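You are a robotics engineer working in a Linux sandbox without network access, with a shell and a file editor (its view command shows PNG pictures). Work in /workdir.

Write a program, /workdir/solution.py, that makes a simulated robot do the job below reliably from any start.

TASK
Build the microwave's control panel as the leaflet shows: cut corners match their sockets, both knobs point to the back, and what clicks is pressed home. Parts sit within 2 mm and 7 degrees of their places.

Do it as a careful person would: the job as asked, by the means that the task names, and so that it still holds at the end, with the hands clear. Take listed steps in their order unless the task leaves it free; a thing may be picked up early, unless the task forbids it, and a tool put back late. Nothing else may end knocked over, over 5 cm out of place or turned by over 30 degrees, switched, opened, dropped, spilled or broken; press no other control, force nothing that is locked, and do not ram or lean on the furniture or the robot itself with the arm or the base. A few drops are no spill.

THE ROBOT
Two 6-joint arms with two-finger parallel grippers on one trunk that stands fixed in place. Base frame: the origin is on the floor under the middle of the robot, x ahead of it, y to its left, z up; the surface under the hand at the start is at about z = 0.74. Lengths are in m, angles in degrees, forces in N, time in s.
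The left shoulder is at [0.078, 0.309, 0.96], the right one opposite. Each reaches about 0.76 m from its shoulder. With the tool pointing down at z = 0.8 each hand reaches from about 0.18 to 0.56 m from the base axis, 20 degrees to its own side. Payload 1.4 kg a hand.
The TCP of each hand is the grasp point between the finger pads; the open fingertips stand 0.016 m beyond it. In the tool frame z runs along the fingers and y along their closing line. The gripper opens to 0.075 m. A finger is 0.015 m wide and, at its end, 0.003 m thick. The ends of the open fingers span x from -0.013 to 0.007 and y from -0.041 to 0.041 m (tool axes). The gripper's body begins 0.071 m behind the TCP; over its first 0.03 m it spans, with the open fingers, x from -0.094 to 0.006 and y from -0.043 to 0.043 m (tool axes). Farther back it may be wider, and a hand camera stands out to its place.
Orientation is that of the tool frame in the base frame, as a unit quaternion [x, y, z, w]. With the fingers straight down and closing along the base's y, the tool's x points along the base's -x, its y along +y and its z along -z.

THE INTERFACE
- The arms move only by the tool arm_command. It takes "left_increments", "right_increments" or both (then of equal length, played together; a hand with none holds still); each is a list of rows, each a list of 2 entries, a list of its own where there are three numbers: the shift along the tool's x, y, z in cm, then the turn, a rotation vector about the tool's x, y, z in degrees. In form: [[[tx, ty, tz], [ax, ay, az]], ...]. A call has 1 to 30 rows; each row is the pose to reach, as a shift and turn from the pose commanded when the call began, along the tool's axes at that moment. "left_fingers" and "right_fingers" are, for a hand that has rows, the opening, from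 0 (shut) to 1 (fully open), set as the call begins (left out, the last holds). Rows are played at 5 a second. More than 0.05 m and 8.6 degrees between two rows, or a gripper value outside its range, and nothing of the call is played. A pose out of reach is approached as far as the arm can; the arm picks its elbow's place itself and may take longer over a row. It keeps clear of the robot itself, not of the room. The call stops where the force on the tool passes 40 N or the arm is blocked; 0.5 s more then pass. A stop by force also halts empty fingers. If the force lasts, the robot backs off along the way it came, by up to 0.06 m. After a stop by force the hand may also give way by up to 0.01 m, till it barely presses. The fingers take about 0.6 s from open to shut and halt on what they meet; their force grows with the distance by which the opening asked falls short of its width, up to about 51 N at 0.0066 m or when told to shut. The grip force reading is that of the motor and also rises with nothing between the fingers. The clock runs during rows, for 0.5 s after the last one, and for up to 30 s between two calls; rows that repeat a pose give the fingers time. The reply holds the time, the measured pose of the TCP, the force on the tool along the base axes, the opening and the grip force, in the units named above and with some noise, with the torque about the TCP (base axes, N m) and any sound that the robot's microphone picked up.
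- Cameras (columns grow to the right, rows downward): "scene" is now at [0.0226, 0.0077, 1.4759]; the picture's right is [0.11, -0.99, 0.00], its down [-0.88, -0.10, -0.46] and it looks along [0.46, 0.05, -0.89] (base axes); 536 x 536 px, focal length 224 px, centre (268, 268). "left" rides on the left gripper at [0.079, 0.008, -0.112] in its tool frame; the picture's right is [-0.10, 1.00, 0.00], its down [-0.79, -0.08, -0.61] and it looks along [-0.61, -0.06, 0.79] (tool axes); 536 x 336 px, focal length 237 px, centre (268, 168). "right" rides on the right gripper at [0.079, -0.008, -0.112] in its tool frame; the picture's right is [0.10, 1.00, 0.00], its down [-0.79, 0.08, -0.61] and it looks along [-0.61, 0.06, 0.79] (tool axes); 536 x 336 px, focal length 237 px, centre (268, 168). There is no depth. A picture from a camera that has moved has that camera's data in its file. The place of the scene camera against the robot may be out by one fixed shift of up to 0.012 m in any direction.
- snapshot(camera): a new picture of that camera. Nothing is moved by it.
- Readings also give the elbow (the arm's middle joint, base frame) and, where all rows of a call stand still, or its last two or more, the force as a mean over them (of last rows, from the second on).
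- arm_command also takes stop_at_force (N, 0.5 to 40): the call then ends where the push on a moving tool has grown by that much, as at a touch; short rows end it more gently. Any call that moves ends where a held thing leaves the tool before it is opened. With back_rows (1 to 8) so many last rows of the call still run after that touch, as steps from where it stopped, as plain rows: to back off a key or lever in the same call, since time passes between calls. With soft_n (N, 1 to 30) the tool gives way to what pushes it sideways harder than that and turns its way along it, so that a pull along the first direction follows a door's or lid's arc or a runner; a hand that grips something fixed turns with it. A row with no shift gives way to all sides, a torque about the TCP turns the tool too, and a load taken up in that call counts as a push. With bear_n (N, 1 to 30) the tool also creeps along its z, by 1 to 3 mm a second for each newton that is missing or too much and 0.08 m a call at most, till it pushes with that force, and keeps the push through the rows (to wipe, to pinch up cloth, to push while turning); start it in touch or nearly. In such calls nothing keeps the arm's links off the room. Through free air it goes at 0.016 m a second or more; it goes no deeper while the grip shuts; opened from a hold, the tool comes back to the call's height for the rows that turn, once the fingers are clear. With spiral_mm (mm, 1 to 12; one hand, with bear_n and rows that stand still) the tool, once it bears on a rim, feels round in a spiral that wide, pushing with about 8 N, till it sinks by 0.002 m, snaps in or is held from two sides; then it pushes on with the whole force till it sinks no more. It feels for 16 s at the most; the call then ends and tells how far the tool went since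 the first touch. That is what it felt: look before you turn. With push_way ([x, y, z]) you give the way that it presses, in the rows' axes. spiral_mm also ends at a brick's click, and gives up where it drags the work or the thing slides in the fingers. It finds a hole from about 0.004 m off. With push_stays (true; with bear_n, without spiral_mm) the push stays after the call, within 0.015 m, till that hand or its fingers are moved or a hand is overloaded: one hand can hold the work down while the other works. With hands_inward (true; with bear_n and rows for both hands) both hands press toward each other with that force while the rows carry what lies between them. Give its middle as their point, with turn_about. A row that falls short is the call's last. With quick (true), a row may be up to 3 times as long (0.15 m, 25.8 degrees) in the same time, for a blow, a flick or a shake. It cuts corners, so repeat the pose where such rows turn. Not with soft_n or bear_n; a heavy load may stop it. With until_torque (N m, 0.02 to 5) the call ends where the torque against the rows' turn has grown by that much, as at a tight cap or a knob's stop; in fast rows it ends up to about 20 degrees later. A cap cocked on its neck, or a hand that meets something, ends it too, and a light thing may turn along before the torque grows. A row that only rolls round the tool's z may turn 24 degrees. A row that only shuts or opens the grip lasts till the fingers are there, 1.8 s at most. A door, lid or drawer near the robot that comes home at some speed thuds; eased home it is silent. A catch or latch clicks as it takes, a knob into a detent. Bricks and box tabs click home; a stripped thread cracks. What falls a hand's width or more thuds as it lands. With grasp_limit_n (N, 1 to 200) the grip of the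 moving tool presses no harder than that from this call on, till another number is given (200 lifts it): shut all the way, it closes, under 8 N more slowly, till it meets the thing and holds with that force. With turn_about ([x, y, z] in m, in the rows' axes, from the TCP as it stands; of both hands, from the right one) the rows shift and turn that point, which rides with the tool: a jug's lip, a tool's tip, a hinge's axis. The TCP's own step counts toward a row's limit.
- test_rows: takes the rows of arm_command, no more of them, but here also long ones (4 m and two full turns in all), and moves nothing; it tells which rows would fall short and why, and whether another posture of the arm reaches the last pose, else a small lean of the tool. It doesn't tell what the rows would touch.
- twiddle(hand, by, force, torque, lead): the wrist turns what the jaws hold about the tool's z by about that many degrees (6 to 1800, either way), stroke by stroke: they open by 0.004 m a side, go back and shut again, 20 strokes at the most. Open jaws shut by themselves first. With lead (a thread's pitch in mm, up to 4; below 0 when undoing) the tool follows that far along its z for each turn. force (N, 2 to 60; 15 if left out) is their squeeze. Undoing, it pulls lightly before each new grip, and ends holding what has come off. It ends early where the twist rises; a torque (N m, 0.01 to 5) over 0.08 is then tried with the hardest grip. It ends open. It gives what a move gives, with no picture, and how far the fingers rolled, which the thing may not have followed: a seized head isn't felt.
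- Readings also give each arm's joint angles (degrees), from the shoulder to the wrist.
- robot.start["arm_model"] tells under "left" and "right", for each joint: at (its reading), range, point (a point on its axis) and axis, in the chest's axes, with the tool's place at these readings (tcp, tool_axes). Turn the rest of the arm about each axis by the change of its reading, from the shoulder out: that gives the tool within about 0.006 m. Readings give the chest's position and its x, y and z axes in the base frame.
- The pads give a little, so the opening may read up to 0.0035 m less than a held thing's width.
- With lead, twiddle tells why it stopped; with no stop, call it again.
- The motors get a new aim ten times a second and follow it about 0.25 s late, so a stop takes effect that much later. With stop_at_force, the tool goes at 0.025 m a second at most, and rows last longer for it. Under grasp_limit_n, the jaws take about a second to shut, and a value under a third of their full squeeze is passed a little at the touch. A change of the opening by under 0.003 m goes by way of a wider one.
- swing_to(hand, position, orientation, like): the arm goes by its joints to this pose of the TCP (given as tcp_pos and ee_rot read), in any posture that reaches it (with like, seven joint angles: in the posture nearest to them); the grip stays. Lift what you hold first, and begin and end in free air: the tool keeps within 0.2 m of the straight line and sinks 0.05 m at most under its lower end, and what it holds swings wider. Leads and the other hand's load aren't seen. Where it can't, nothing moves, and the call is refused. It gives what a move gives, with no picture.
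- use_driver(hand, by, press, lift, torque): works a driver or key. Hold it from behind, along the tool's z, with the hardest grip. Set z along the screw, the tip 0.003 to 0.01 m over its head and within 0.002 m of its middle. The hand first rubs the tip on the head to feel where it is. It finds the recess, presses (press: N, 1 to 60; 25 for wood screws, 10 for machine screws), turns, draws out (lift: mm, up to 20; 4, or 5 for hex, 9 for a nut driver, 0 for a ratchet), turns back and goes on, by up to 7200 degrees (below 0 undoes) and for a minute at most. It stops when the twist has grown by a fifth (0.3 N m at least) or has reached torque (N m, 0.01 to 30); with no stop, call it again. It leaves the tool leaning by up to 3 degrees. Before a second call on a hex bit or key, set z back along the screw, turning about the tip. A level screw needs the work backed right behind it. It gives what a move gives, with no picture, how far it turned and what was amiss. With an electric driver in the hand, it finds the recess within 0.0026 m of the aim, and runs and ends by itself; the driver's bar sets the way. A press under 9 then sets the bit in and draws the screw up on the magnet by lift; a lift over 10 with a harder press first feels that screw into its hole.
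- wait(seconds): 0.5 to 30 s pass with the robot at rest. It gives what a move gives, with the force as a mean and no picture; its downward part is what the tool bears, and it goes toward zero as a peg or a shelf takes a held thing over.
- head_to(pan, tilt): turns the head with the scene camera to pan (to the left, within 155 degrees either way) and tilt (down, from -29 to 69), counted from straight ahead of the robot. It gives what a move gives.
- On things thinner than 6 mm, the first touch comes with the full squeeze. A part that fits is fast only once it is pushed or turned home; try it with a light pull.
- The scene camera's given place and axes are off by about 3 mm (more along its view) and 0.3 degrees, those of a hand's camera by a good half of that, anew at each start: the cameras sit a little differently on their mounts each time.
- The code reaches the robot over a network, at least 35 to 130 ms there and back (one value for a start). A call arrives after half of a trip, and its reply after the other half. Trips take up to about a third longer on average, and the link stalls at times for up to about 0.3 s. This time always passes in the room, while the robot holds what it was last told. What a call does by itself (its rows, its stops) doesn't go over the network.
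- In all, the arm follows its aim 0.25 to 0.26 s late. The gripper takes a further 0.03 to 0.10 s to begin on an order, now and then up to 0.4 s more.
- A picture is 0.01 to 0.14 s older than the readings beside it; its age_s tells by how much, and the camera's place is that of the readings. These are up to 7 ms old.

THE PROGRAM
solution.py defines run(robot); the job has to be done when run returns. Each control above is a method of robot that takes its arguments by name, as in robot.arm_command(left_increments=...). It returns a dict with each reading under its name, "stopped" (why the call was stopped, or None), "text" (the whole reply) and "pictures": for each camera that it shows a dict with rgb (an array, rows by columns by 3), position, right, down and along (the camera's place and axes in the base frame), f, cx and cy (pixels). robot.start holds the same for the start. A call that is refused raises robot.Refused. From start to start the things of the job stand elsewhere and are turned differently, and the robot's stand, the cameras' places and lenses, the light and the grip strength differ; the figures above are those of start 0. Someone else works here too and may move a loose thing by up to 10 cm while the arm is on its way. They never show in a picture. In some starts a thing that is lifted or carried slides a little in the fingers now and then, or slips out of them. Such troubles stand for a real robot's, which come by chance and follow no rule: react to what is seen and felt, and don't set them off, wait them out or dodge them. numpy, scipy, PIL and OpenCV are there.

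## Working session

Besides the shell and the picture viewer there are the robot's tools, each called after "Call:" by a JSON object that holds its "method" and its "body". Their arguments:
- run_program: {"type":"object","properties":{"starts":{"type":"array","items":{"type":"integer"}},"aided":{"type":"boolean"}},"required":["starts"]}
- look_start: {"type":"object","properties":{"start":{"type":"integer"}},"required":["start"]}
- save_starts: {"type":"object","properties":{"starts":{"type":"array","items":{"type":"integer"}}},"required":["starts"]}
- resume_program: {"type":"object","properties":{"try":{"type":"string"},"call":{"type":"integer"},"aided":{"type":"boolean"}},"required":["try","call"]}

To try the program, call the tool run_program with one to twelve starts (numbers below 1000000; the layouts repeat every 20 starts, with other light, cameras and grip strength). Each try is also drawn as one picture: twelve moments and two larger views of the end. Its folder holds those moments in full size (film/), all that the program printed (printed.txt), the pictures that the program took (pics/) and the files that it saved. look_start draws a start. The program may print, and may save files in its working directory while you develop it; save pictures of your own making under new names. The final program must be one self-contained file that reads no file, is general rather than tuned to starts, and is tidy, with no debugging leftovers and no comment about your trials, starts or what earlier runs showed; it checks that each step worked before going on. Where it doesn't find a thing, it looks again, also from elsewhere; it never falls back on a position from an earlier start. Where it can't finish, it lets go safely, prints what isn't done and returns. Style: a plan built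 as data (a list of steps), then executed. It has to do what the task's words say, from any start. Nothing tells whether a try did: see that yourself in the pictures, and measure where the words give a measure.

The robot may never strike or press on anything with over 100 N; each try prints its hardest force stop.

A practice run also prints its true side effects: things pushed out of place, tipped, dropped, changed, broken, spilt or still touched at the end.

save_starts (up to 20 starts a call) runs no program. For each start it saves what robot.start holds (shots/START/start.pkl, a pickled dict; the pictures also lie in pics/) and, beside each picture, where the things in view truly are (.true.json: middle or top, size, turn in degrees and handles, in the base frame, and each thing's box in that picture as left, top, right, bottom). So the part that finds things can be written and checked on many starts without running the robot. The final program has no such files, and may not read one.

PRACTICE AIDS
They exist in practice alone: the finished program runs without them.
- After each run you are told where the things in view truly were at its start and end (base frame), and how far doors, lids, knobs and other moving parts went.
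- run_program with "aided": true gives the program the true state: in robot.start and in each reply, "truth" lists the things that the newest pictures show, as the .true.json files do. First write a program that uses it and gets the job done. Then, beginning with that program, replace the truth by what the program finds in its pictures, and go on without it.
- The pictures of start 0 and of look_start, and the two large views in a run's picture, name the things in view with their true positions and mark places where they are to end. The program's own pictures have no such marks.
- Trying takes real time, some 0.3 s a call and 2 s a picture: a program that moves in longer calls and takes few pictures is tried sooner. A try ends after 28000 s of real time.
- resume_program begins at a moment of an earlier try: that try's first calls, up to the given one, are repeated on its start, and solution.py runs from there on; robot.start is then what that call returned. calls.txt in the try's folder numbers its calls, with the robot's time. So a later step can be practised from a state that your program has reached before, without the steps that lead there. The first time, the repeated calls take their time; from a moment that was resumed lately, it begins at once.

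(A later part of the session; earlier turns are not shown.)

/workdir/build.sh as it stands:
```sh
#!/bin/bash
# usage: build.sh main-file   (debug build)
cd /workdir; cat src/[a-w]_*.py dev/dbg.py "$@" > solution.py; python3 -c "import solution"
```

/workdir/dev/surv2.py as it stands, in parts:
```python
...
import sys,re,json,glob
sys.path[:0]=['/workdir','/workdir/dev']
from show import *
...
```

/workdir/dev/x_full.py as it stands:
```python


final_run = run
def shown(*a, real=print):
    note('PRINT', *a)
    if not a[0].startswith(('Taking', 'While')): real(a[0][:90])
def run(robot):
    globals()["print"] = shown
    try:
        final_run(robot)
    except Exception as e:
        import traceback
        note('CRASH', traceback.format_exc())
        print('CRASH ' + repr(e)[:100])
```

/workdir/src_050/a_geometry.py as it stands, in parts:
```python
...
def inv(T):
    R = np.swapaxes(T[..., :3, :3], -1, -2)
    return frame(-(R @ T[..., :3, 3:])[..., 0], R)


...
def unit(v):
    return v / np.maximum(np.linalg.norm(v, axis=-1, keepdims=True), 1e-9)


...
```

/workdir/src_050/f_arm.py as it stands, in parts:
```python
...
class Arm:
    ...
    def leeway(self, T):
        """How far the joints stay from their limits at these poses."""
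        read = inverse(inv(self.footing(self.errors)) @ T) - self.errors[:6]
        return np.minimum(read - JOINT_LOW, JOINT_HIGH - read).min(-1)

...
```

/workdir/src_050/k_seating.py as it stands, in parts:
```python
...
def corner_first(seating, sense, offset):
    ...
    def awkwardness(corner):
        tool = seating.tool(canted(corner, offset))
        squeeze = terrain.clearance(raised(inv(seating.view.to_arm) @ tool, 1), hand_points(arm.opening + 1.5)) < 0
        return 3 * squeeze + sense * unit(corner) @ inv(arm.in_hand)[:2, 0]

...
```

```bash
cd /workdir && cat src/e_fitting.py src/f_arm.py src/h_planning.py src/i_routes.py
```

```text
# ---------------------------------------------------------------- fitting shapes to pictures


def sample(image, uv):
    uv = uv.astype('f4')
    return cv2.remap(image, uv[..., 0], uv[..., 1], cv2.INTER_LINEAR, borderMode=cv2.BORDER_REPLICATE)


def tone(rgb):
    """Brightness, warmth and greenness, all as logarithms."""
    r, g, b = np.moveaxis(np.log(rgb + 8.0), -1, 0)
    return np.stack([(r + g + b) / 3, r - b, g - (r + b) / 2], -1).astype('f4')


def knowledge(*sigmas):
    return np.diag(np.array(sigmas, float) ** -2)


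class View:
    """A picture with the world pose of its camera and the shapes (in the camera's frame) that always block it."""

    def __init__(self, picture, pose, blockers=()):
        self.rgb = np.asarray(picture['rgb'])[:, :, :3].astype('f4')
        self.focus, self.centre = picture['f'], np.array([picture['cx'], picture['cy']]) - 0.5
        self.size = np.array(self.rgb.shape[1::-1])
        self.tone = tone(self.rgb)
        self.pose, self.blockers = pose, list(blockers)

    def project(self, P):
        return P[..., :2] / np.maximum(P[..., 2:], 1.0) * self.focus + self.centre

    def pixel(self, X):
        return self.project(apply(inv(self.pose), X))

    def grid(self):
        return np.stack(np.meshgrid(*(np.arange(n, dtype='f4') for n in self.size)), -1)

    def rays(self, uv):
        return np.concatenate([(uv - self.centre) / self.focus, np.ones_like(uv[..., :1])], -1)

    def ground(self, uv, height):
        """Where the rays through these pixels come down to that height."""
        rays = self.rays(np.asarray(uv, float)) @ self.pose[:3, :3].T
        return self.pose[:3, 3] + rays * (height - self.pose[2, 3]) / np.minimum(rays[..., 2:], -1e-3)

    def inside(self, uv, margin=3):
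        return ((uv > margin) & (uv < self.size - 1 - margin)).all(-1)

    def cover(self, shapes, margin=0):
        """The pixels of shapes that are posed in the camera's frame."""
        mask = np.zeros(self.rgb.shape[:2], 'u1')
        for shape, T in shapes:
            for low, high, _ in shape.solids:
                P = apply(T, np.vstack([low, high]))
                if P[:, 2].max() > 10:
                    uv = self.project(np.c_[P[:, :2], np.maximum(P[:, 2], 10)])
                    cv2.fillConvexPoly(mask, cv2.convexHull(np.round(uv * 8).astype('i4')), 1, shift=3)
        return cv2.dilate(mask, np.ones((2 * margin + 1,) * 2, 'u1')) > 0


class Edges:
    """The edge points that a view shows of a shape at T before the camera, and how they move with a nudge of T."""

    def __init__(self, view, shape, T, blockers=(), margin=3):
        eye = inv(T)[:3, 3] - shape.points
        a, b = (eye * shape.face_a).sum(1) > 0, (eye * shape.face_b).sum(1) > 0
        P = apply(T, shape.points)
        uv = view.project(P)
        normal = unit(view.project(P + shape.tangents @ T[:3, :3].T) - uv)[:, ::-1] * [1, -1]
        index = np.flatnonzero(np.where(shape.rounded, a != b, a | b) & (P[:, 2] > 20) & view.inside(uv, margin))
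        index = index[shape.cast(T, view.rays(uv[index]))[0] > P[index, 2] - 0.4]
        for other, pose in blockers:
            near = view.project(apply(pose, other.corners))
            suspect = index[((uv[index] > near.min(0) - 3) & (uv[index] < near.max(0) + 3)).all(1)]
            for side in (-2, 2) if len(suspect) else ():
                depth = other.cast(pose, view.rays(uv[suspect] + side * normal[suspect]))[0]
                index = np.setdiff1d(index, suspect[depth < P[suspect, 2] - 1])
        faces = np.array([shape.cast(T, view.rays(uv[index] + side * normal[index]))[1] for side in (-0.8, 0.8)])
        paints = np.where(faces < 0, 0, shape.paints[faces])
        creased = (paints[0] > 0) & ((shape.normals[faces[0]] * shape.normals[faces[1]]).sum(1) < 0.8)
        keep = (paints[0] != paints[1]) | creased
        self.index, self.paints = index[keep], paints[:, keep]
        self.P, self.uv, self.normal = P[self.index], uv[self.index], normal[self.index]
        self.painted = self.paints[0] != self.paints[1]
        slope = np.c_[self.normal, -(self.normal * self.P[:, :2]).sum(1) / self.P[:, 2]] * view.focus / self.P[:, 2:] @ T[:3, :3]
        self.J = np.c_[slope, np.radians(np.cross(shape.points[self.index], slope))]

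    def steps(self, view, reach, by_paint):
        """For each point, the four strongest colour steps across the edge: their distances in pixels and their weights."""
        along = np.arange(-reach - 1, reach + 1.01, 0.5)
        line = self.uv[:, None] + along[:, None] * self.normal[:, None]
        sideways = (self.normal[:, ::-1] * [1, -1])[:, None]
        profile = sum(sample(view.rgb, line + k * sideways) for k in (-1, 0, 1)) / 3
        change = profile[:, 3:] + profile[:, 2:-1] - profile[:, 1:-2] - profile[:, :-3]
        if by_paint:
            strength = np.maximum((change * unit(RGB[self.paints[1]] - RGB[self.paints[0]])[:, None]).sum(2), 0)
        else:
            strength = np.linalg.norm(change, axis=2)
        before, peak, after = strength[:, :-2], strength[:, 1:-1], strength[:, 2:]
        at = along[2:-3] + 0.25 + 0.25 * (before - after) / np.minimum(before + after - 2 * peak, -1e-6)
        peak = np.where((peak > before) & (peak >= after), peak, 0)
        best = np.argsort(-peak, 1)[:, :4]
        weight = np.minimum(np.take_along_axis(peak, best, 1) / 40, 1) ** 2 * np.where(self.painted, 1, 0.5)[:, None]
        return np.take_along_axis(at, best, 1).clip(-reach - 1, reach + 1), weight


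@dataclass
class Fit:
    """A fitted pose. Its support is the share of the edges that are found; its evidence also weighs how many of them show."""
    pose: np.ndarray
    information: np.ndarray
    support: float = 0.0
    count: int = 0
    evidence: float = 0.0

    @property
    def doubt(self):
        return np.linalg.inv(self.information)


def fit_edges(view, shape, T, prior, blockers=(), reaches=(4, 2.5), expected=None, by_paint=False, bias=np.zeros((6, 6))):
    """Moves the shape, posed at T before the camera, onto the picture's edges, held to the expected pose by the prior."""
    expected = T if expected is None else expected
    for reach in reaches:
        edges = Edges(view, shape, T, view.blockers + list(blockers))
        if len(edges.uv) < 8:
            return Fit(T, np.zeros((6, 6)))
        at, weight = edges.steps(view, reach, by_paint)
        pull, move = prior @ gap(T, expected), np.zeros(6)
        for sigma in np.geomspace(reach / 2, 0.7, 6):
            share = weight * np.exp(-0.5 * ((at - (edges.J @ move)[:, None]) / sigma) ** 2)
            share /= share.sum(1, keepdims=True) + 0.15
            information = edges.J.T @ (edges.J * share.sum(1, keepdims=True)) / (2 * sigma ** 2)
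            soften = np.linalg.inv(np.eye(6) + information @ bias)
            information = soften @ information
            move = np.linalg.solve(information + prior, soften @ edges.J.T @ (share * at).sum(1) / (2 * sigma ** 2) + pull)
        T = T @ nudge(move)
    counted = edges.painted if edges.painted.any() else slice(None)
    support = share.sum(1)[counted].mean()
    crosswise = edges.painted & (np.abs(shape.tangents[edges.index, 1]) > 0.5)
    if shape.slender and crosswise.sum() > 10:
        support = min(support, share.sum(1)[crosswise].mean() + 0.15)
    return Fit(T, information, support, len(edges.uv), (support - 0.4) * (1 - 30 / (edges.painted.sum() + 30)))


def search_edges(view, shape, T, spread, rng, blockers=()):
    """A cross-entropy search for the pose, within that covariance of T, at which the paints change where they should."""
    edges = Edges(view, shape, T, view.blockers + list(blockers))
    chosen = rng.permutation(np.flatnonzero(edges.painted))[:300]
    if len(chosen) < 20:
        return T
    scale = np.array([0.6, 1.2, 1.2], 'f4')
    points, normal = shape.points[edges.index[chosen]], edges.normal[chosen]
    way = unit((tone(RGB)[edges.paints[1, chosen]] - tone(RGB)[edges.paints[0, chosen]]) * scale) * scale
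    mean, prior = np.zeros(6), np.linalg.inv(spread)
    for blur in (5, 4, 3, 2.5, 2, 1.5, 1, 1):
        soft = cv2.GaussianBlur(view.tone, (0, 0), blur * 0.7)
        moves = rng.multivariate_normal(mean, spread, 800)
        uv = view.project(apply(T @ nudge(moves), points))
        step = ((sample(soft, uv + blur * normal) - sample(soft, uv - blur * normal)) * way).sum(2)
        best = moves[np.argsort(0.004 * (moves @ prior * moves).sum(1) - np.tanh(step / 0.35).mean(1))[:40]]
        mean, spread = best.mean(0), np.cov(best.T) * 1.4 + 1e-6 * np.eye(6)
    return T @ nudge(mean)


# ---------------------------------------------------------------- the arms

TABLE_HEIGHT = 740.0
FULL_OPENING, EMPTY = 75.0, 2.5
STIFFNESS = np.array([80.0, 80, 80, 10, 10, 10])
FRICTION = np.array([0.27, 0.9, 0.65, 0.4, 0.35, 0.36])
BACKLASH = np.array([0.13, 0.05, 0.0, 0.0, 0.08, 0.05])
JOINT_GRAIN = np.array([0.03, 0.06, 0.1, 0.12, 0.1, 0.25])
# An arm's errors: joint offsets, shift and tilt of its root, nudge of its camera, backlash.
ERROR_SIGMAS = np.r_[[3.0] * 6, 5, 5, 10, 0.2, 0.2, 0.3, 0.3, 0.8, 0.15, 0.15, 0.15, [0.05] * 6]
# The hand as balls (x, y, z and radius) and the trunk's front corner, as the robot keeps them apart.
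HAND_BALLS = np.array([(75, 0, -126, 24)] + [(x, side * y, z, radius) for side in (-1, 1)
                                             for x, y, z, radius in ((-77, 42, -52, 25), (-10, 42, -52, 25), (-5, 39, 12, 13))], float)
TRUNK_CORNER = np.array([161.0, 430.0, TABLE_HEIGHT + 124])


class Trouble(Exception):
    """Something went other than planned; the step is taken up again from what can be seen."""


class Stopped(Trouble):
    """The robot ended a move by itself."""


class Shifted(Trouble):
    """The held part is not seen where the fingers took it."""


class Missing(Trouble):
    """A part is not found anywhere, so there is no use in trying again."""


class Arm:
    """Moves one soft arm to world poses, allowing for its calibration errors and for the friction in its joints."""

    def __init__(self, robot, side, sounds):
        self.robot, self.side, self.sounds = robot, side, sounds
        start = robot.start
        first, second = 1000 * (start['chest position'] + np.array(start['arm_model'][side]['point'][:2]) @ start['chest axes'])
        self.root = frame([first[0], first[1], second[2]])
        self.outward = np.sign(first[1])
        self.errors = np.zeros(len(ERROR_SIGMAS))
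        self.friction, self.sag, self.way, self.load = FRICTION.copy(), np.zeros(6), np.zeros(6), np.zeros(6)
        self.sightings, self.held, self.in_hand, self.hand_doubt = [], None, None, None
        self.read(start)
        self.aim, self.adrift = self.q.copy(), False
        picture = start['pictures'][side]
        axes = Rotation.from_matrix(np.c_[picture['right'], picture['down'], picture['along']]).as_matrix()
        self.given_mount = inv(self.root @ forward(self.q)) @ frame(1000 * np.array(picture['position']), axes)

    def read(self, reply):
        tool = frame(1000 * np.array(reply[f'{self.side}_tcp_pos']), Rotation.from_quat(reply[f'{self.side}_ee_rot']).as_matrix())
        self.q = inverse(inv(self.root) @ tool)
        self.opening = 1000 * reply[f'{self.side}_opening']
        self.reply = reply
        self.sounds += re.findall('snap|pop', ' '.join(re.findall('heard:.*', reply['text'])))

    def picture(self):
        """A picture from the hand's camera. Far out, the arm takes longer to come to rest."""
        if self.q[2] < 50:
            self.read(self.robot.wait(seconds=0.5))
            DBG['calls'] += 1  #D
        reply = self.robot.snapshot(camera=self.side)
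        trace_truth(reply)  #D
        return reply['pictures'][self.side]

    def footing(self, errors):
        tilt = np.concatenate([errors[..., 6:11], np.zeros_like(errors[..., :1])], -1)
        return raised(self.root, -TABLE_HEIGHT) @ nudge(tilt)

    @staticmethod
    def true_joints(q, aim, errors):
        return q + errors[..., :6] - (BACKLASH + errors[..., 17:]) * np.tanh((aim - q) / 0.15)

    def camera_for(self, q, aim, errors):
        return self.footing(errors) @ forward(self.true_joints(q, aim, errors)) @ self.given_mount @ nudge(errors[..., 11:17])

    @property
    def joints(self):
        return self.true_joints(self.q, self.aim, self.errors)

    @property
    def mount(self):
        return self.given_mount @ nudge(self.errors[11:17])

    @property
    def pose(self):
        return self.pose_at(self.joints)

    def pose_at(self, joints):
        return self.footing(self.errors) @ forward(joints)

    def joints_at(self, T):
        """The true joint angles for these poses. The elbow is kept bent, as the stretched arm cannot be steered."""
        return inverse(inv(self.footing(self.errors)) @ T, JOINT_LOW[2] + self.errors[2])

    def leeway(self, T):
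        """How far the joints stay from their limits at these poses."""
        read = inverse(inv(self.footing(self.errors)) @ T) - self.errors[:6]
        return np.minimum(read - JOINT_LOW, JOINT_HIGH - read).min(-1)

    def room(self, joints):
        """How far the hand stays from the trunk and from the arm's own pillar, going by the readings."""
        P = apply(self.root @ forward(joints - self.errors[:6]), HAND_BALLS[:, :3])
        slab = np.linalg.norm(np.maximum(np.where([False, True, False], np.abs(P), P) - TRUNK_CORNER, 0), axis=-1)
        pillar = np.maximum(np.linalg.norm(P[..., :2] - self.root[:2, 3], axis=-1) - 60, P[..., 2] - self.root[2, 3] - 30)
        return (np.minimum(slab, pillar) - HAND_BALLS[:, 3]).min(-1)

    def play(self, aims, opening=None, **options):
        """Sends joint aims as rows, with more between those that lie far apart, and notes what is heard meanwhile."""
        if opening is not None:
            options[f'{self.side}_fingers'] = float(np.clip(opening / FULL_OPENING, 0, 1))
        aims = np.vstack([self.aim, aims])
        steps = gap(forward(aims[:-1]), forward(aims[1:]))
        counts = np.maximum(np.linalg.norm(steps[:, :3], axis=1) // 44, np.linalg.norm(steps[:, 3:], axis=1) // 7.5) + 1
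        aims = between(aims, np.r_[0, np.cumsum(counts)], np.arange(1, counts.sum() + 1))
        for rows in np.array_split(aims, -(-len(aims) // 30)):
            try:
                reply = self.robot.arm_command(**{f'{self.side}_increments': as_rows(gap(forward(self.aim), forward(rows)))}, **options)
            except self.robot.Refused as refusal:
                raise Trouble(f'a move of the {self.side} arm was refused: {refusal}') from None
            self.read(reply)
            self.aim = rows[-1]
            trace_call(self, reply)  #D
            self.adrift |= bool(reply['stopped']) or 'out of reach' in reply['text']
            if reply['stopped']:
                self.aim, self.way, self.load = self.q.copy(), np.zeros(6), np.zeros(6)
                raise Stopped(f"the {self.side} arm was stopped: {reply['stopped']}")
            if any(float(length) > 0.0025 for length in re.findall(r'short by ([\d.]+) m', reply['text'])):
< truncated lines 295-444 >
...of what stands on the table, each thing widened by a margin."""

    def __init__(self, board, placed, margin=4.0):
        self.heights = np.zeros(GRID_SIZE, 'f4')
        fixed = [] if board is None else [(shape, board) for shape in (BOARD, CLIPS, BOLT_TABS)]
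        solids = [apply(T, np.vstack(solid[:2])) for shape, T in [*fixed, *placed] for solid in shape.solids]
        for corners in sorted(solids, key=lambda corners: corners[:, 2].max()):
            outline = (corners[:, None, :2] + disc(2 * margin, corners=8)).reshape(-1, 2)
            cells = np.round((outline - GRID_CORNER)[:, ::-1] / CELL * 8).astype('i4')
            cv2.fillConvexPoly(self.heights, cv2.convexHull(cells), float(corners[:, 2].max()), shift=3)

    def under(self, points):
        cells = np.round((points[..., :2] - GRID_CORNER) / CELL).astype(int).clip(0, np.array(GRID_SIZE) - 1)
        return self.heights[cells[..., 0], cells[..., 1]]

    def clearance(self, T, points, table=0.0):
        """How far the points of a body at these poses stay above the things, or above the bare table taken at that height."""
        world = apply(T, points)
        heights = self.under(world)
        return (world[..., 2] - np.where(heights > 0, heights, table)).min(-1)


def lattice(*axes):
    return np.stack(np.meshgrid(*axes), -1).reshape(-1, 3).astype(float)


CAMERA_POINTS = [(x, y, z) for x, z in ((74, -106), (88, -103), (102, -121), (84, -137)) for y in (-20, 0, 20)]
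HAND_POINTS = np.vstack([CAMERA_POINTS, lattice([10, 30, 50], [-8, 8], [-108]),
                         lattice([-100, -70, -40, -15, 8], [-46, -23, 0, 23, 46], [-64]), lattice([-75, -12], [-30, 30], [-150, -220])])
FINGER_POINTS = np.array([(x, y, z) for z, back, front, thick in ((16, -7, 5, 3.3), (8, -12, 5.5, 4.3), (0, -17, 6, 5.3), (-14, -26, 7, 7),
                          (-26, -41, 7, 12), (-38, -56, 7, 17), (-52, -73, 7, 22))
                          for x in (back, (back + front) / 2, front) for y in (0, thick)], float)
PAD = np.array([(x, 0, z) for z in range(16, 0, -1) for x in np.linspace(-7 - 0.62 * (16 - z), 4.6, 12)])


def finger_points(opening):
    half = FINGER_POINTS + [0, opening / 2, 0]
    return np.vstack([half, half * [1, -1, 1]])


def hand_points(opening):
    return np.vstack([HAND_POINTS, finger_points(opening)])


def foot_points(kind):
    width, depth = kind.size[:2]
    return lattice(np.linspace(-width / 2, width / 2, int(width / 11) + 2), np.linspace(-depth / 2, depth / 2, int(depth / 11) + 2), [0])


def travel(arm, goal, terrain, opening=None, headroom=26.0):
    """Goes to a pose by the joints, bowed out where the hand would come near the trunk and raised where it or its load would come near something."""
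    if arm.leeway(goal) < -4:
        raise Trouble(f'the {arm.side} arm does not reach there')
    ends = np.array([arm.joints, arm.joints_at(goal)])
    count = int(np.abs(ends[1] - ends[0]).max()) + 2
    points = hand_points(arm.opening) if opening is None else np.vstack([hand_points(arm.opening), hand_points(opening)])
    if arm.held is not None:
        foot = foot_points(arm.held.kind)
        points = np.vstack([points, apply(arm.in_hand, foot), apply(arm.in_hand, foot + arm.held.kind.size[2] * UP)])
    points = (points[:, None] + [(0, 0, 0), (7, 7, 0), (-7, -7, 0), (7, -7, 0), (-7, 7, 0)]).reshape(-1, 3)
    for bow in (0, 8, 16, 28):
        path = np.linspace(*ends, count) + np.outer(np.sin(np.linspace(0, np.pi, count)), [0, 0.6, -1, 0.4, 0, 0]) * bow
        path[:, 2] = np.maximum(path[:, 2], min(ends[:, 2].min(), 45))
        path = np.vstack([lifted(path, lift_over(terrain, arm, path, points, headroom)), ends[1]])
        roomy = arm.room(path).min() > min(15, arm.room(ends).min() - 3)
        if (roomy or bow == 28) and arm.allows(path[np.linspace(0, count, 13).astype(int)[1:]]):
            return arm.follow(path, opening)
    raise Trouble(f'the {arm.side} arm has no clear way there')


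def lift_over(terrain, arm, path, points, headroom):
    """How far to raise the hand along a path so that its points clear the terrain by the headroom, and by half of it near the ends."""
    along = np.r_[0, np.cumsum(np.linalg.norm(np.diff(apply(arm.pose_at(path), points[::20]), axis=0), axis=2).max(1))]
    wanted = np.minimum(headroom, 13 + 0.5 * np.minimum(along, along[-1] - along))
    lift = np.zeros(len(path))
    for _ in range(3):
        lift += np.maximum(0, wanted - terrain.clearance(arm.pose_at(lifted(path, lift)), points))
        lift = (lift - 0.4 * np.maximum(0, np.abs(along - along[:, None]) - 25)).max(1).clip(0, 160)
    return lift


def lifted(joints, height):
    """The joint angles with the hand raised by about that height from the shoulder, keeping its direction."""
    reach = UPPER_ARM * np.sin(np.radians(joints[:, 1])) + FOREARM * np.sin(np.radians(joints[:, 1] + joints[:, 2] - FOREARM_BEND))
    angle = np.degrees(height / np.maximum(reach, 150))
    joints = joints + np.outer(angle, [0, -1, 0, 1, 0, 0])
    joints[:, 3] = np.minimum(joints[:, 3], JOINT_HIGH[3] - 5)
    return joints


# ---------------------------------------------------------------- choosing grips and places to change grip

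PITCHES = (-20, -6, 8, 16, 23, 30, 37, 43, 48, 53)
SPOTS = lattice(np.arange(250, 680, 40), np.arange(-440, 441, 40), [0])
HOP, HOVER, LEAST_LEEWAY = 1.0, 45.0, -2.0


def grasp(grip, pitch):
    """The tool pose, in the part's frame, with the pads about the grip's point and the fingertips at their height."""
    R = pointing(grip.heading, pitch)
    pad = PAD @ R.T
    lowest = pad[:, 2].min()
    middle = pad[pad[:, 2] < lowest + 6].mean(0)
    middle += grip.short * turn(2, grip.heading)[:, 0]
    return frame([grip.x - middle[0], -middle[1], grip.tip - lowest], R)


def far_grips(kind):
    """Grips that gain reach by taking a part high up and short of its middle; they are light, so as not to squeeze it away."""
    if kind in (FUSE, FASCIA):
        return [replace(grip, seats=False) for grip in kind.grips]
    margin = max(7, 0.2 * kind.size[:2].min() + 3.5) if kind.period == 360 else 7
    return [replace(grip, tip=tip, seats=False, short=short, squeeze=12)
            for grip, neighbour in zip(kind.grips, kind.grips[1:] + kind.grips[:1])
            for short in {*np.linspace(0, 4 if kind.round else max(0, neighbour.width / 2 - margin), 3)}
            for tip in {max(kind.top - depth, grip.tip) for depth in (4.5, 7, 9.5, 12)}]


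def flattest(grip):
    """The greatest pitch at which the hand's camera stays off the table."""
    return max(pitch for pitch in np.arange(45, 62, 0.25) if apply(grasp(grip, pitch), HAND_POINTS)[:, 2].min() > 1.2)


def skews(kind, grip):
    """By which angles the fingers may be set askew; they turn the part as they shut."""
    if kind.round:
        return np.array([0] if grip.seats else [0, -10, 10])
    return np.array([0] if kind in (FUSE, FASCIA) or grip.short else [0, -10, 10, -20, 20, -32, 32])


def strain(arm, T, opening, terrain):
    """What it costs to have the hand at these poses; infinite where it is out of reach or would touch something."""
    cost = np.full(len(T), np.inf)
    index = np.flatnonzero(arm.leeway(T) > LEAST_LEEWAY)
    T = T[index]
    leeway = np.minimum(arm.leeway(T), arm.leeway(raised(T, 30)) + 3)
    body = terrain.clearance(T, HAND_POINTS, -2)
    pitch = np.degrees(np.arcsin(-T[:, 2, 0]))
    room = np.minimum(arm.room(arm.joints_at(T)), arm.room(arm.joints_at(raised(T, HOVER))))
    cramped = np.maximum(0, 230 - apart(T @ frame(-WRIST_TO_TCP), arm.root)) / 100 + np.maximum(0, 1.2 - room / 25)
    clear = (leeway > LEAST_LEEWAY) & (body > 0.5) & (room > 3) & (terrain.clearance(T, finger_points(opening), -4) > 0)
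    narrow = np.interp(leeway, [LEAST_LEEWAY, 2, 3, 18], [6, 3, 0.85, 0]) + np.interp(body, [0, 2, 3, 20], [6, 3, 0.85, 0])
    cost[index[clear]] = (((pitch - 19) / 42) ** 2 + narrow + cramped)[clear]
    return cost


@dataclass(eq=False)
class Hold:
    """A way to hold a part: the arm, the tool's pose in the part's frame, the grip and the cost of going on from there."""
    arm: Arm
    tool: np.ndarray
    grip: Grip
    onward: float = np.inf

    @property
    def pitch(self):
        return np.degrees(np.arcsin(-self.tool[2, 0]))

    @property
    def skew(self):
        return abs(wrap(yaw_of(self.tool @ frame(yaw=90)) + 90 - self.grip.heading, 180))

    @property
    def seats(self):
        """Whether the part can be seated this way; from a flatter hand the camera sees too little."""
        return self.grip.seats and self.pitch < 46

    def likeness(self, other):
        return (other.arm is self.arm and other.grip == self.grip) * (0.4 + 0.4 * (abs(other.pitch - self.pitch) < 4))


class Ground:
    """The table as it is for one part: what else stands there, and the spots where the part could be set down."""

    def __init__(self, bench, kind, others):
        self.kind = kind
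        self.table, self.sockets, self.room = (Terrain(bench.board, others, margin) for margin in (3.0, 0.5, 16.0))

    def free_spots(self):
        spots = frame(SPOTS[:, None], yaw=np.arange(0, self.kind.period, 30)).reshape(-1, 4, 4)
        feet = apply(spots, foot_points(self.kind))
        return spots[((self.room.under(feet) == 0) & (feet[..., 0] > 215) & (feet[..., 0] < 710) & (np.abs(feet[..., 1]) < 520)).all(1)]

    def staging(self, hold, spots):
        tool = raised(hold.tool, max(0, 2 - apply(hold.tool, HAND_POINTS)[:, 2].min()))
        return strain(hold.arm, spots @ tool, min(hold.grip.width + 0.9 * hold.grip.room, FULL_OPENING), self.table)

    def hidden(self, pose, camera):
        """Whether something stands between the camera and the part."""
        line = np.linspace(apply(pose, [0, 0, 0.7 * min(self.kind.size[2], 22)]), camera[:3, 3], 40)
        return (line[:, 2] < self.sockets.under(line)).any()

    def rests(self, hold, origin, spots=None, onward=0.0):
        """The best spots to set the held part down: cost, pose and that it is no seat."""
        spots = self.free_spots() if spots is None else spots
        costs = self.staging(hold, spots) + onward + apart(spots, origin) / 1000
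        return [(costs[i], spots[i], False) for i in np.argsort(costs)[:12] if np.isfinite(costs[i])]


class Routes(Ground):
    """The cheapest ways to bring a part to one of its seats, setting it down on the table to change grip where that helps.

    With no seats given, any free spot is the goal.
    """

    def __init__(self, bench, kind, others, seats=np.empty((0, 4, 4))):
        super().__init__(bench, kind, others)
        self.arms, self.seats, self.spots, self.from_spot = bench.arms, seats, None, None
        self.holds = [Hold(arm, grasp(grip, pitch), grip) for arm in bench.arms for grip in kind.grips for pitch in PITCHES]
        for hold in self.holds:
            hold.onward = self.seating(hold).min(initial=np.inf)

    def seating(self, hold):
        """The cost of each seat with this hold. The fuse is let go on top of its clips, and a knob's pointer should be easy to read."""
        tools = raised(self.seats, 6 * (self.kind is FUSE)) @ hold.tool
        room, price = (11, 3.0) if self.kind in KEYS else (7, 0.0 if self.kind is FUSE else 1.4)
        tight = self.table.clearance(tools, finger_points(hold.grip.width + room)) < 0
        vague = 0.45 * crosswise((hold.tool @ hold.arm.given_mount)[:3, 3]) ** 2 * (self.kind in KNOBS)
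        return 1.5 * strain(hold.arm, tools, hold.grip.width + 2.5, self.sockets) + price * tight + (vague if hold.seats else np.inf)

    def widen(self):
        """Adds the ways that lead over the table."""
        if self.spots is not None:
            return
        self.spots = self.free_spots()
        costs = np.array([self.staging(hold, self.spots) for hold in self.holds])
        onward = np.array([hold.onward for hold in self.holds])
        for _ in range(4):
            self.from_spot = HOP + (costs + onward[:, None]).min(0, initial=np.inf if len(self.seats) else 0)
            onward = np.minimum(onward, (costs + self.from_spot).min(1, initial=np.inf))
        for hold, cost in zip(self.holds, onward):
            hold.onward = cost

    def far_holds(self, thing):
        """The holds with far grips, at finely stepped pitches, that get at the part."""
        tools = [(grasp(grip, pitch), grip) for grip in far_grips(self.kind) for pitch in np.arange(flattest(grip), 32, -1.5)]
        holds = [Hold(arm, tool, grip) for arm in self.arms for tool, grip in tools
                 if strain(arm, thing.pose @ frame(yaw=skews(self.kind, grip)) @ tool, grip.width + 4, self.table).min() < np.inf]
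        for hold in holds:
            hold.onward = (self.staging(hold, self.spots) + self.from_spot).min(initial=np.inf)
            hold.onward += 60 / (self.kind.top - hold.grip.tip) ** 2 + hold.grip.short / 18
        return holds

    def picks(self, thing):
        """Ways to take the part up, the best first: cost, hold and opening. Rarer ways are weighed only where the plain ones are poor."""
        found = self.takes(thing, self.holds)
        if not found or found[0][0] > HOP + 0.3:
            self.widen()
            found = self.takes(thing, self.holds)
        if not found or found[0][0] > HOP + 2.2:
            found = self.takes(thing, self.holds + self.far_holds(thing))
        return found

    def takes(self, thing, holds):
        """Prices these holds at a few skews and openings."""
        found, pose, kind = [], thing.pose, self.kind
        for hold in (hold for hold in holds if np.isfinite(hold.onward)):
            for skew in skews(kind, hold.grip):
                tool, askew = frame(yaw=skew) @ hold.tool, 0 if kind.round else abs(skew)
                for room, price in ((1, 0), (0.7, 0.3), (0.45, 0.8)) if hold.arm.leeway(pose @ tool) > LEAST_LEEWAY else ():
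                    opening = min(hold.grip.width + room * hold.grip.room + 0.3 * askew, FULL_OPENING)
                    cost = strain(hold.arm, (pose @ tool)[None], opening, self.table)[0] + price + (askew / 9) ** 1.3
                    cost += 0.7 * self.hidden(pose, pose @ tool @ hold.arm.given_mount) + sum(map(hold.likeness, thing.tried))
                    found.append((cost + hold.onward, Hold(hold.arm, tool, hold.grip), opening))
        return sorted((entry for entry in found if np.isfinite(entry[0])), key=lambda entry: entry[0])

    def puts(self, hold, origin):
        """Where to take the held part, the best first: cost, pose and whether that is a seat."""
        found = [(cost, pose, True) for cost, pose in zip(self.seating(hold), self.seats) if np.isfinite(cost)]
        if not found or min(entry[0] for entry in found) > HOP + 0.6:
            self.widen()
            found += self.rests(hold, origin, self.spots, self.from_spot)
        return sorted(found, key=lambda entry: entry[0])
```

```bash
cd /workdir && seg(){ awk -v a=$2 -v b=$3 '{c=substr($1,2)+0; if (c>=a&&c<=b) print}' runs/$1/log.txt | grep -v -E "anchor" | cut -c1-180; }; seg 050_start226 443 498; echo; seg 050_start229 341 353; echo; seg 050_start225 572 581; echo; seg 050_start229 567 582; sed -n 128,272p src/f_arm.py
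```

```text
c443 v120 PICK microswitch [362.93 81.58] 171.52 left cost 0.02 width 12 opening 32.00 short 0.00 tip 6.50 pitch 23.00 heading -98.48
c446 v121   recognise microswitch [0.92 0.58 -0.06 0.00 0.03 -0.67] 0.80 [0.38]
c446 v121   inspect [361.94 81.14 -0.13] 170.85 0.80 []
c446 v121   settle [2.53 -1.02 32.77]
c447 v121   settle [0.33 0.03 0.20]
c448 v122   track [-0.48 0.06 -0.04 -0.20 -0.06 -0.62] 0.10 z -0.14 tool [-5.49 -0.38 -13.15 -0.68 -0.12 -0.38]
c448 v122 PRINT Taking up the microswitch again: lost sight of the microswitch.
c448 v122 TROUBLE lost sight of the microswitch
c452 v122 PICK microswitch [361.94 81.14] 170.85 right cost 0.02 width 12 opening 32.00 short 0.00 tip 6.50 pitch 23.00 heading 80.87
c455 v123   recognise microswitch [15.16 -9.58 -0.01 0.01 0.01 -4.53] 0.14 [0.19]
c455 v123   inspect [347.72 94.31 -0.18] -100.71 0.19 []
c455 v123   saw microswitch [339.97 126.48] 168.88 218.69 [0.69]
c455 v123 PRINT Taking up the microswitch again: the microswitch is not where it was.
c455 v123 TROUBLE the microswitch is not where it was
c480 v129 NOTE search microswitch [488.44 79.93 24.20] 3 [494.37 74.89 21.32] 53.14 -73.77 0.63 []
c493 v132 NOTE search microswitch [500.71 120.39 28.75] 3 [495.43 117.16 23.01] 49.25 179.60 0.74 []
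c494 v132 PICK microswitch [339.97 126.48] 168.88 right cost 0.02 width 12 opening 32.00 short 0.00 tip 6.50 pitch 23.00 heading 78.90
c497 v133   recognise microswitch [0.17 -0.42 -0.02 -0.01 0.04 0.38] 0.76 [0.35]
c497 v133   inspect [339.88 126.93 -0.10] 169.26 0.76 []
c497 v133   settle [-0.31 -2.08 29.11]
c498 v133   settle [-1.96 -0.21 -0.95]

c342 v94   in hand [-0.14 0.05 -0.02 0.18 -0.13 0.02] 0.82 opening 40.80
c343 v94 SEAT -90.55 pitch 29.46 heading -90.29 leeway 23.64 tip 7.60
c346 v95   in hand [0.05 0.03 -0.05 0.06 -0.23 0.05] 0.82 opening 40.80
c346 v95   MISS True [-1.87 -1.49 18.11 -0.27 0.63 0.08] []
c346 v95  way [1.00 1.00]
c346 v95   settle [-0.48 0.77 7.16]
c347 v95   settle [0.44 -0.58 -1.92]
c349 v96   in hand [0.03 0.03 -0.02 0.09 -0.13 0.03] 0.80 opening 40.80
c349 v96   MISS True [-2.55 -4.25 8.66 -3.87 4.03 -0.17] []
c349 v96   settle [-1.73 -0.03 -2.09]
c350 v96   settle [-0.05 0.26 -2.34]
c352 v97   in hand [0.02 0.02 -0.05 0.06 -0.05 0.02] 0.80 opening 40.80
c352 v97   MISS True [-3.70 -4.12 8.50 -3.99 3.86 -0.18] []
c352 v97   settle [-1.53 1.20 -2.27]
c352 v97 PRINT Taking up the timer again: the left arm does not reach there.
c352 v97 TROUBLE the left arm does not reach there

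c572 v146 PICK stop keycap [650.80 -200.63] 149.81 right cost 1.87 width 19.80 opening 39.80 short 0.00 tip 12 pitch 43.00 heading -30.19
c575 v147   recognise stop keycap [-1.24 -0.34 0.92 -0.07 -0.08 0.85] 0.85 [0.36]
c575 v147   inspect [652.04 -200.96 0.92] 150.66 0.85 []
c575 v147   settle [-0.46 2.28 30.32]
c576 v147   settle [-1.32 0.46 -0.91]
c577 v148   track [0.47 -0.08 0.04 0.10 -0.07 0.64] 0.84 z 0.96 tool [-8.14 -0.26 -10.22 0.45 0.37 0.37]
c577 v148   settle [-0.91 0.23 13.05]
c578 v148   settle [-0.68 0.38 -1.09]
c579 v149   track [0.70 -0.42 0.32 0.03 0.05 -0.33] 0.80 z 1.28 tool [1.06 -0.49 0.96 -0.17 -0.17 -0.42]
c580 v149   gripped 23.00 54.90
c580 v149 PRINT Taking up the stop keycap again: the fingers missed the stop keycap.
c580 v149 TROUBLE the fingers missed the stop keycap

c567 v150 PICK start keycap [424.10 82.68] 127.44 right cost 0.61 width 19.80 opening 39.80 short 0.00 tip 12 pitch 23.00 heading 127.44
c571 v151   recognise start keycap [-0.75 -13.75 0.01 -0.00 0.00 -6.71] 0.08 [0.05]
c571 v151   inspect [435.47 90.44 -0.02] 120.73 0.08 []
c571 v151   saw start keycap [358.74 62.98] 131.73 210.84 [0.83]
c571 v151 PRINT Taking up the start keycap again: the start keycap is not where it was.
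c571 v151 TROUBLE the start keycap is not where it was
c572 v151 PICK start keycap [358.74 62.98] 131.73 right cost 0.01 width 19.80 opening 39.80 short 0.00 tip 12 pitch 16.00 heading 131.74
c575 v152   recognise start keycap [-3.74 8.86 -0.79 0.13 -0.06 -1.48] 0.84 [0.31]
c575 v152   inspect [354.62 54.29 -0.68] 130.25 0.84 []
c575 v152   settle [7.09 10.84 36.00]
c576 v152   settle [-1.71 -2.74 -0.75]
c577 v152   settle [-0.47 -1.16 -0.16]
c578 v153   track [0.48 -0.95 3.08 0.09 0.35 1.02] 0.36 z 2.40 tool [-1.80 2.29 -10.65 0.12 -0.08 0.82]
c578 v153 PRINT Taking up the start keycap again: lost sight of the start keycap.
c578 v153 TROUBLE lost sight of the start keycap
c579 v153 PICK start keycap [354.62 54.29] 130.25 right cost 0.24 width 19.80 opening 39.80 short 0.00 tip 12 pitch 8.00 heading -49.74
                raise Stopped(f"the {self.side} arm was stopped: {reply['stopped']}")
            if any(float(length) > 0.0025 for length in re.findall(r'short by ([\d.]+) m', reply['text'])):
                raise Trouble(f'the {self.side} arm fell short')

    def realign(self):
        """Makes sure, in free air, that the robot's commanded pose is the aim on record."""
        if not self.adrift:
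            return
        T = self.root @ forward(self.q)
        with suppress(self.robot.Refused):
            reply = self.robot.swing_to(hand=self.side, position=(T[:3, 3] / 1000).tolist(), like=list(self.reply[f'{self.side}_joint angles']),
                                        orientation=Rotation.from_matrix(T[:3, :3]).as_quat().tolist())
            self.aim, self.way, self.load, self.adrift = self.q.copy(), np.zeros(6), np.zeros(6), False
            self.read(reply)
            trace_call(self, self.reply)  #D
            note('NOTE realigned', self.aim - self.q)  #D

    def relax(self):
        """Takes all push off the hand where it stands."""
        aim, self.way, self.load = self.q + self.sag, np.zeros(6), np.zeros(6)
        self.play(np.linspace(self.aim, aim, 4)[1:])

    @staticmethod
    def pushing(joints, force, at):
        """The joints are springs, so aiming them off by the torque that a force at the tool's point needs gives it without tilting the hand."""
        J = jacobian(joints)
        torque = J[:3].T @ force + np.radians(J[3:].T @ np.cross(forward(joints)[:3, :3] @ at, force))
        return np.degrees(np.degrees(torque) / 1000 / STIFFNESS)

    def aims_along(self, path):
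        """The aims for true joint angles: each joint is aimed past its goal by what friction holds back. Also tells which joints move."""
        before = self.joints
        aims, aim, turned_at = [], self.aim - self.load, before
        for joints in path:
            moving = np.abs(joints - turned_at) > JOINT_GRAIN
            self.way = np.where(moving, np.sign(joints - turned_at), self.way)
            turned_at = np.where(moving, joints, turned_at)
            bearing = 0 if self.held is None else self.pushing(joints, self.held.kind.weight * UP, self.in_hand[:3, 3])
            aim = np.where(turned_at != before, joints - self.errors[:6] + self.sag + bearing + self.way * self.friction, aim)
            aims.append(aim)
        return np.array(aims), turned_at != before

    def follow(self, path, opening=None, pace=1.0, learn=True):
        """Goes along true joint angles, easing in and out, and learns from where the joints come to rest."""
        path = np.vstack([self.joints, path])
        poses = forward(path)
        steps = gap(poses[:-1], poses[1:])
        effort = np.max([np.linalg.norm(steps[:, :3], axis=1) / 36, np.linalg.norm(steps[:, 3:], axis=1) / 5.5,
                         np.abs(np.diff(path, axis=0)).max(1) / 9], axis=0) / pace
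        marks = np.r_[0, np.cumsum(effort + 1e-9)]
        count = 1
        while (strides := np.minimum(1, np.minimum(0.4 * np.arange(1, count + 1), 0.06 * 2.5 ** np.arange(count)[::-1]))).sum() < marks[-1]:
            count += 1
        aims, moved = self.aims_along(between(path, marks, np.cumsum(strides) / strides.sum() * marks[-1]))
        before = (self.q, self.aim, self.sag, self.friction, path[0])  #D
        self.load = np.zeros(6)
        self.play(aims, opening)
        trace_move(self, before, aims, path, moved, learn)  #D
        if learn:
            miss = np.where(moved, path[-1] - self.joints, 0).clip(-0.6, 0.6)
            self.friction = (self.friction + 0.06 * self.way * miss).clip(0.4 * FRICTION, 2 * FRICTION)
            self.sag = (self.sag + 0.3 * miss).clip(-3, 3)

    def work(self, strokes, at):
        """Goes through strokes of (rows, tool pose, force), pushing with that world force at the tool's point `at`."""
        keys = [np.r_[self.joints, self.load]] + [np.r_[self.joints_at(T), self.pushing(self.joints_at(T), force, at)] for _, T, force in strokes]
        marks = np.cumsum([0] + [rows for rows, _, _ in strokes])
        path, loads = np.hsplit(between(np.array(keys), marks, np.arange(1, marks[-1] + 1)), 2)
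        aims, self.load = self.aims_along(path)[0] + loads, loads[-1]
        self.play(aims)

    def glide(self, T, opening=None, pace=0.6, learn=True):
        """Goes straight to a pose."""
        if self.leeway(T) < -4:
            raise Trouble(f'the {self.side} arm does not reach there')
        way = gap(self.pose, T)
        count = int(np.linalg.norm(way) / 10) + 1
        path = self.joints_at(self.pose @ nudge(np.outer(np.arange(1, count + 1) / count, way)))
        self.follow(path, opening, pace, learn)

    def settle(self, T, sideways, upward):
        """Closes in on a pose. If the hand does not get there, it may rest on something, and then there is nothing to learn."""
        learnt = self.sag, self.friction
        for _ in range(5):
            miss = self.pose[:3, 3] - T[:3, 3]
            note('  settle', miss)  #D
            if np.hypot(*miss[:2]) < sideways and abs(miss[2]) < upward:
                return
            self.glide(T, pace=0.2)
        if self.pose[2, 3] - T[2, 3] > 4:
            self.sag, self.friction = learnt

    def grip(self, opening, squeeze=200.0):
        self.play([self.aim] * 4, opening, grasp_limit_n=squeeze)

    def allows(self, path):
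        """Whether the robot would go along these joint angles without meeting itself."""
        steps = gap(forward(self.aim), forward(path - self.errors[:6]))
        try:
            text = self.robot.test_rows(**{f'{self.side}_increments': as_rows(steps)})['text']
        except self.robot.Refused:
            return False
        DBG['calls'] += 1  #D
        if 'short' in text: note('  test', text)  #D
        return 'short' not in text


def between(points, marks, times):
    return np.stack([np.interp(times, marks, column) for column in points.T], -1)


def as_rows(steps):
    """Rows for the robot; a turn that passes 180 degrees is carried on, not folded back."""
    for before, step in zip(steps, steps[1:]):
        if np.linalg.norm(step[3:] - before[3:]) > 200:
            step[3:] -= 360 * unit(step[3:])
    return [[(step[:3] / 10).tolist(), step[3:].tolist()] for step in steps]


def calibrate(arms, board, board_sigmas, rounds):
    """Fits both arms' errors and the board's place to the sightings of the board. Returns the place and the covariance."""
    count = len(ERROR_SIGMAS)
    x = np.concatenate([arm.errors for arm in arms] + [np.zeros(3)])
    prior = knowledge(*ERROR_SIGMAS, *ERROR_SIGMAS, *board_sigmas)
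    for _ in range(rounds):
        normal, slope = prior.copy(), -prior @ x
        for i, arm in enumerate(arms):
            if not arm.sightings:
                continue
            q, aim, camera, whitener = (np.array(column) for column in zip(*arm.sightings))
            columns = np.r_[i * count + np.arange(count), 2 * count + np.arange(3)]
            trials = (x[columns] + np.vstack([np.zeros(len(columns)), 1e-3 * np.eye(len(columns))]))[:, None]
            place = board @ frame(trials[..., -3:] * [1, 1, 0], yaw=trials[..., -1])
            miss = (whitener @ gap(place @ camera, arm.camera_for(q, aim, trials[..., :count]))[..., None])[..., 0]
            size = np.linalg.norm(miss[0], axis=1, keepdims=True)
            miss /= np.sqrt(1 + (size / max(4, 2 * np.median(size))) ** 2)
            J = (miss[1:] - miss[0]).reshape(len(columns), -1) / 1e-3
            normal[np.ix_(columns, columns)] += J @ J.T
            slope[columns] -= J @ miss[0].ravel()
        x = x + np.linalg.solve(normal, slope)
    for i, arm in enumerate(arms):
        arm.errors = x[i * count:(i + 1) * count]
    return board @ frame([x[-3], x[-2], 0], yaw=x[-1]), np.linalg.inv(normal)
```

```bash
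cd /workdir && python3 - <<'E'
import sys; sys.path.insert(0,'/workdir/dev'); from ed import *
sub('k_seating.py',"        return 3 * squeeze + sense * unit(corner) @ inv(arm.in_hand)[:2, 0]","        return 3 * squeeze + max(0, 2 - arm.leeway(tool) / 6) + sense * unit(corner) @ inv(arm.in_hand)[:2, 0]")
E
./build.sh dev/x_full.py; df -h /workdir | tail -1
```

```text
/dev/vda        252G   12G   70G  15% /
```

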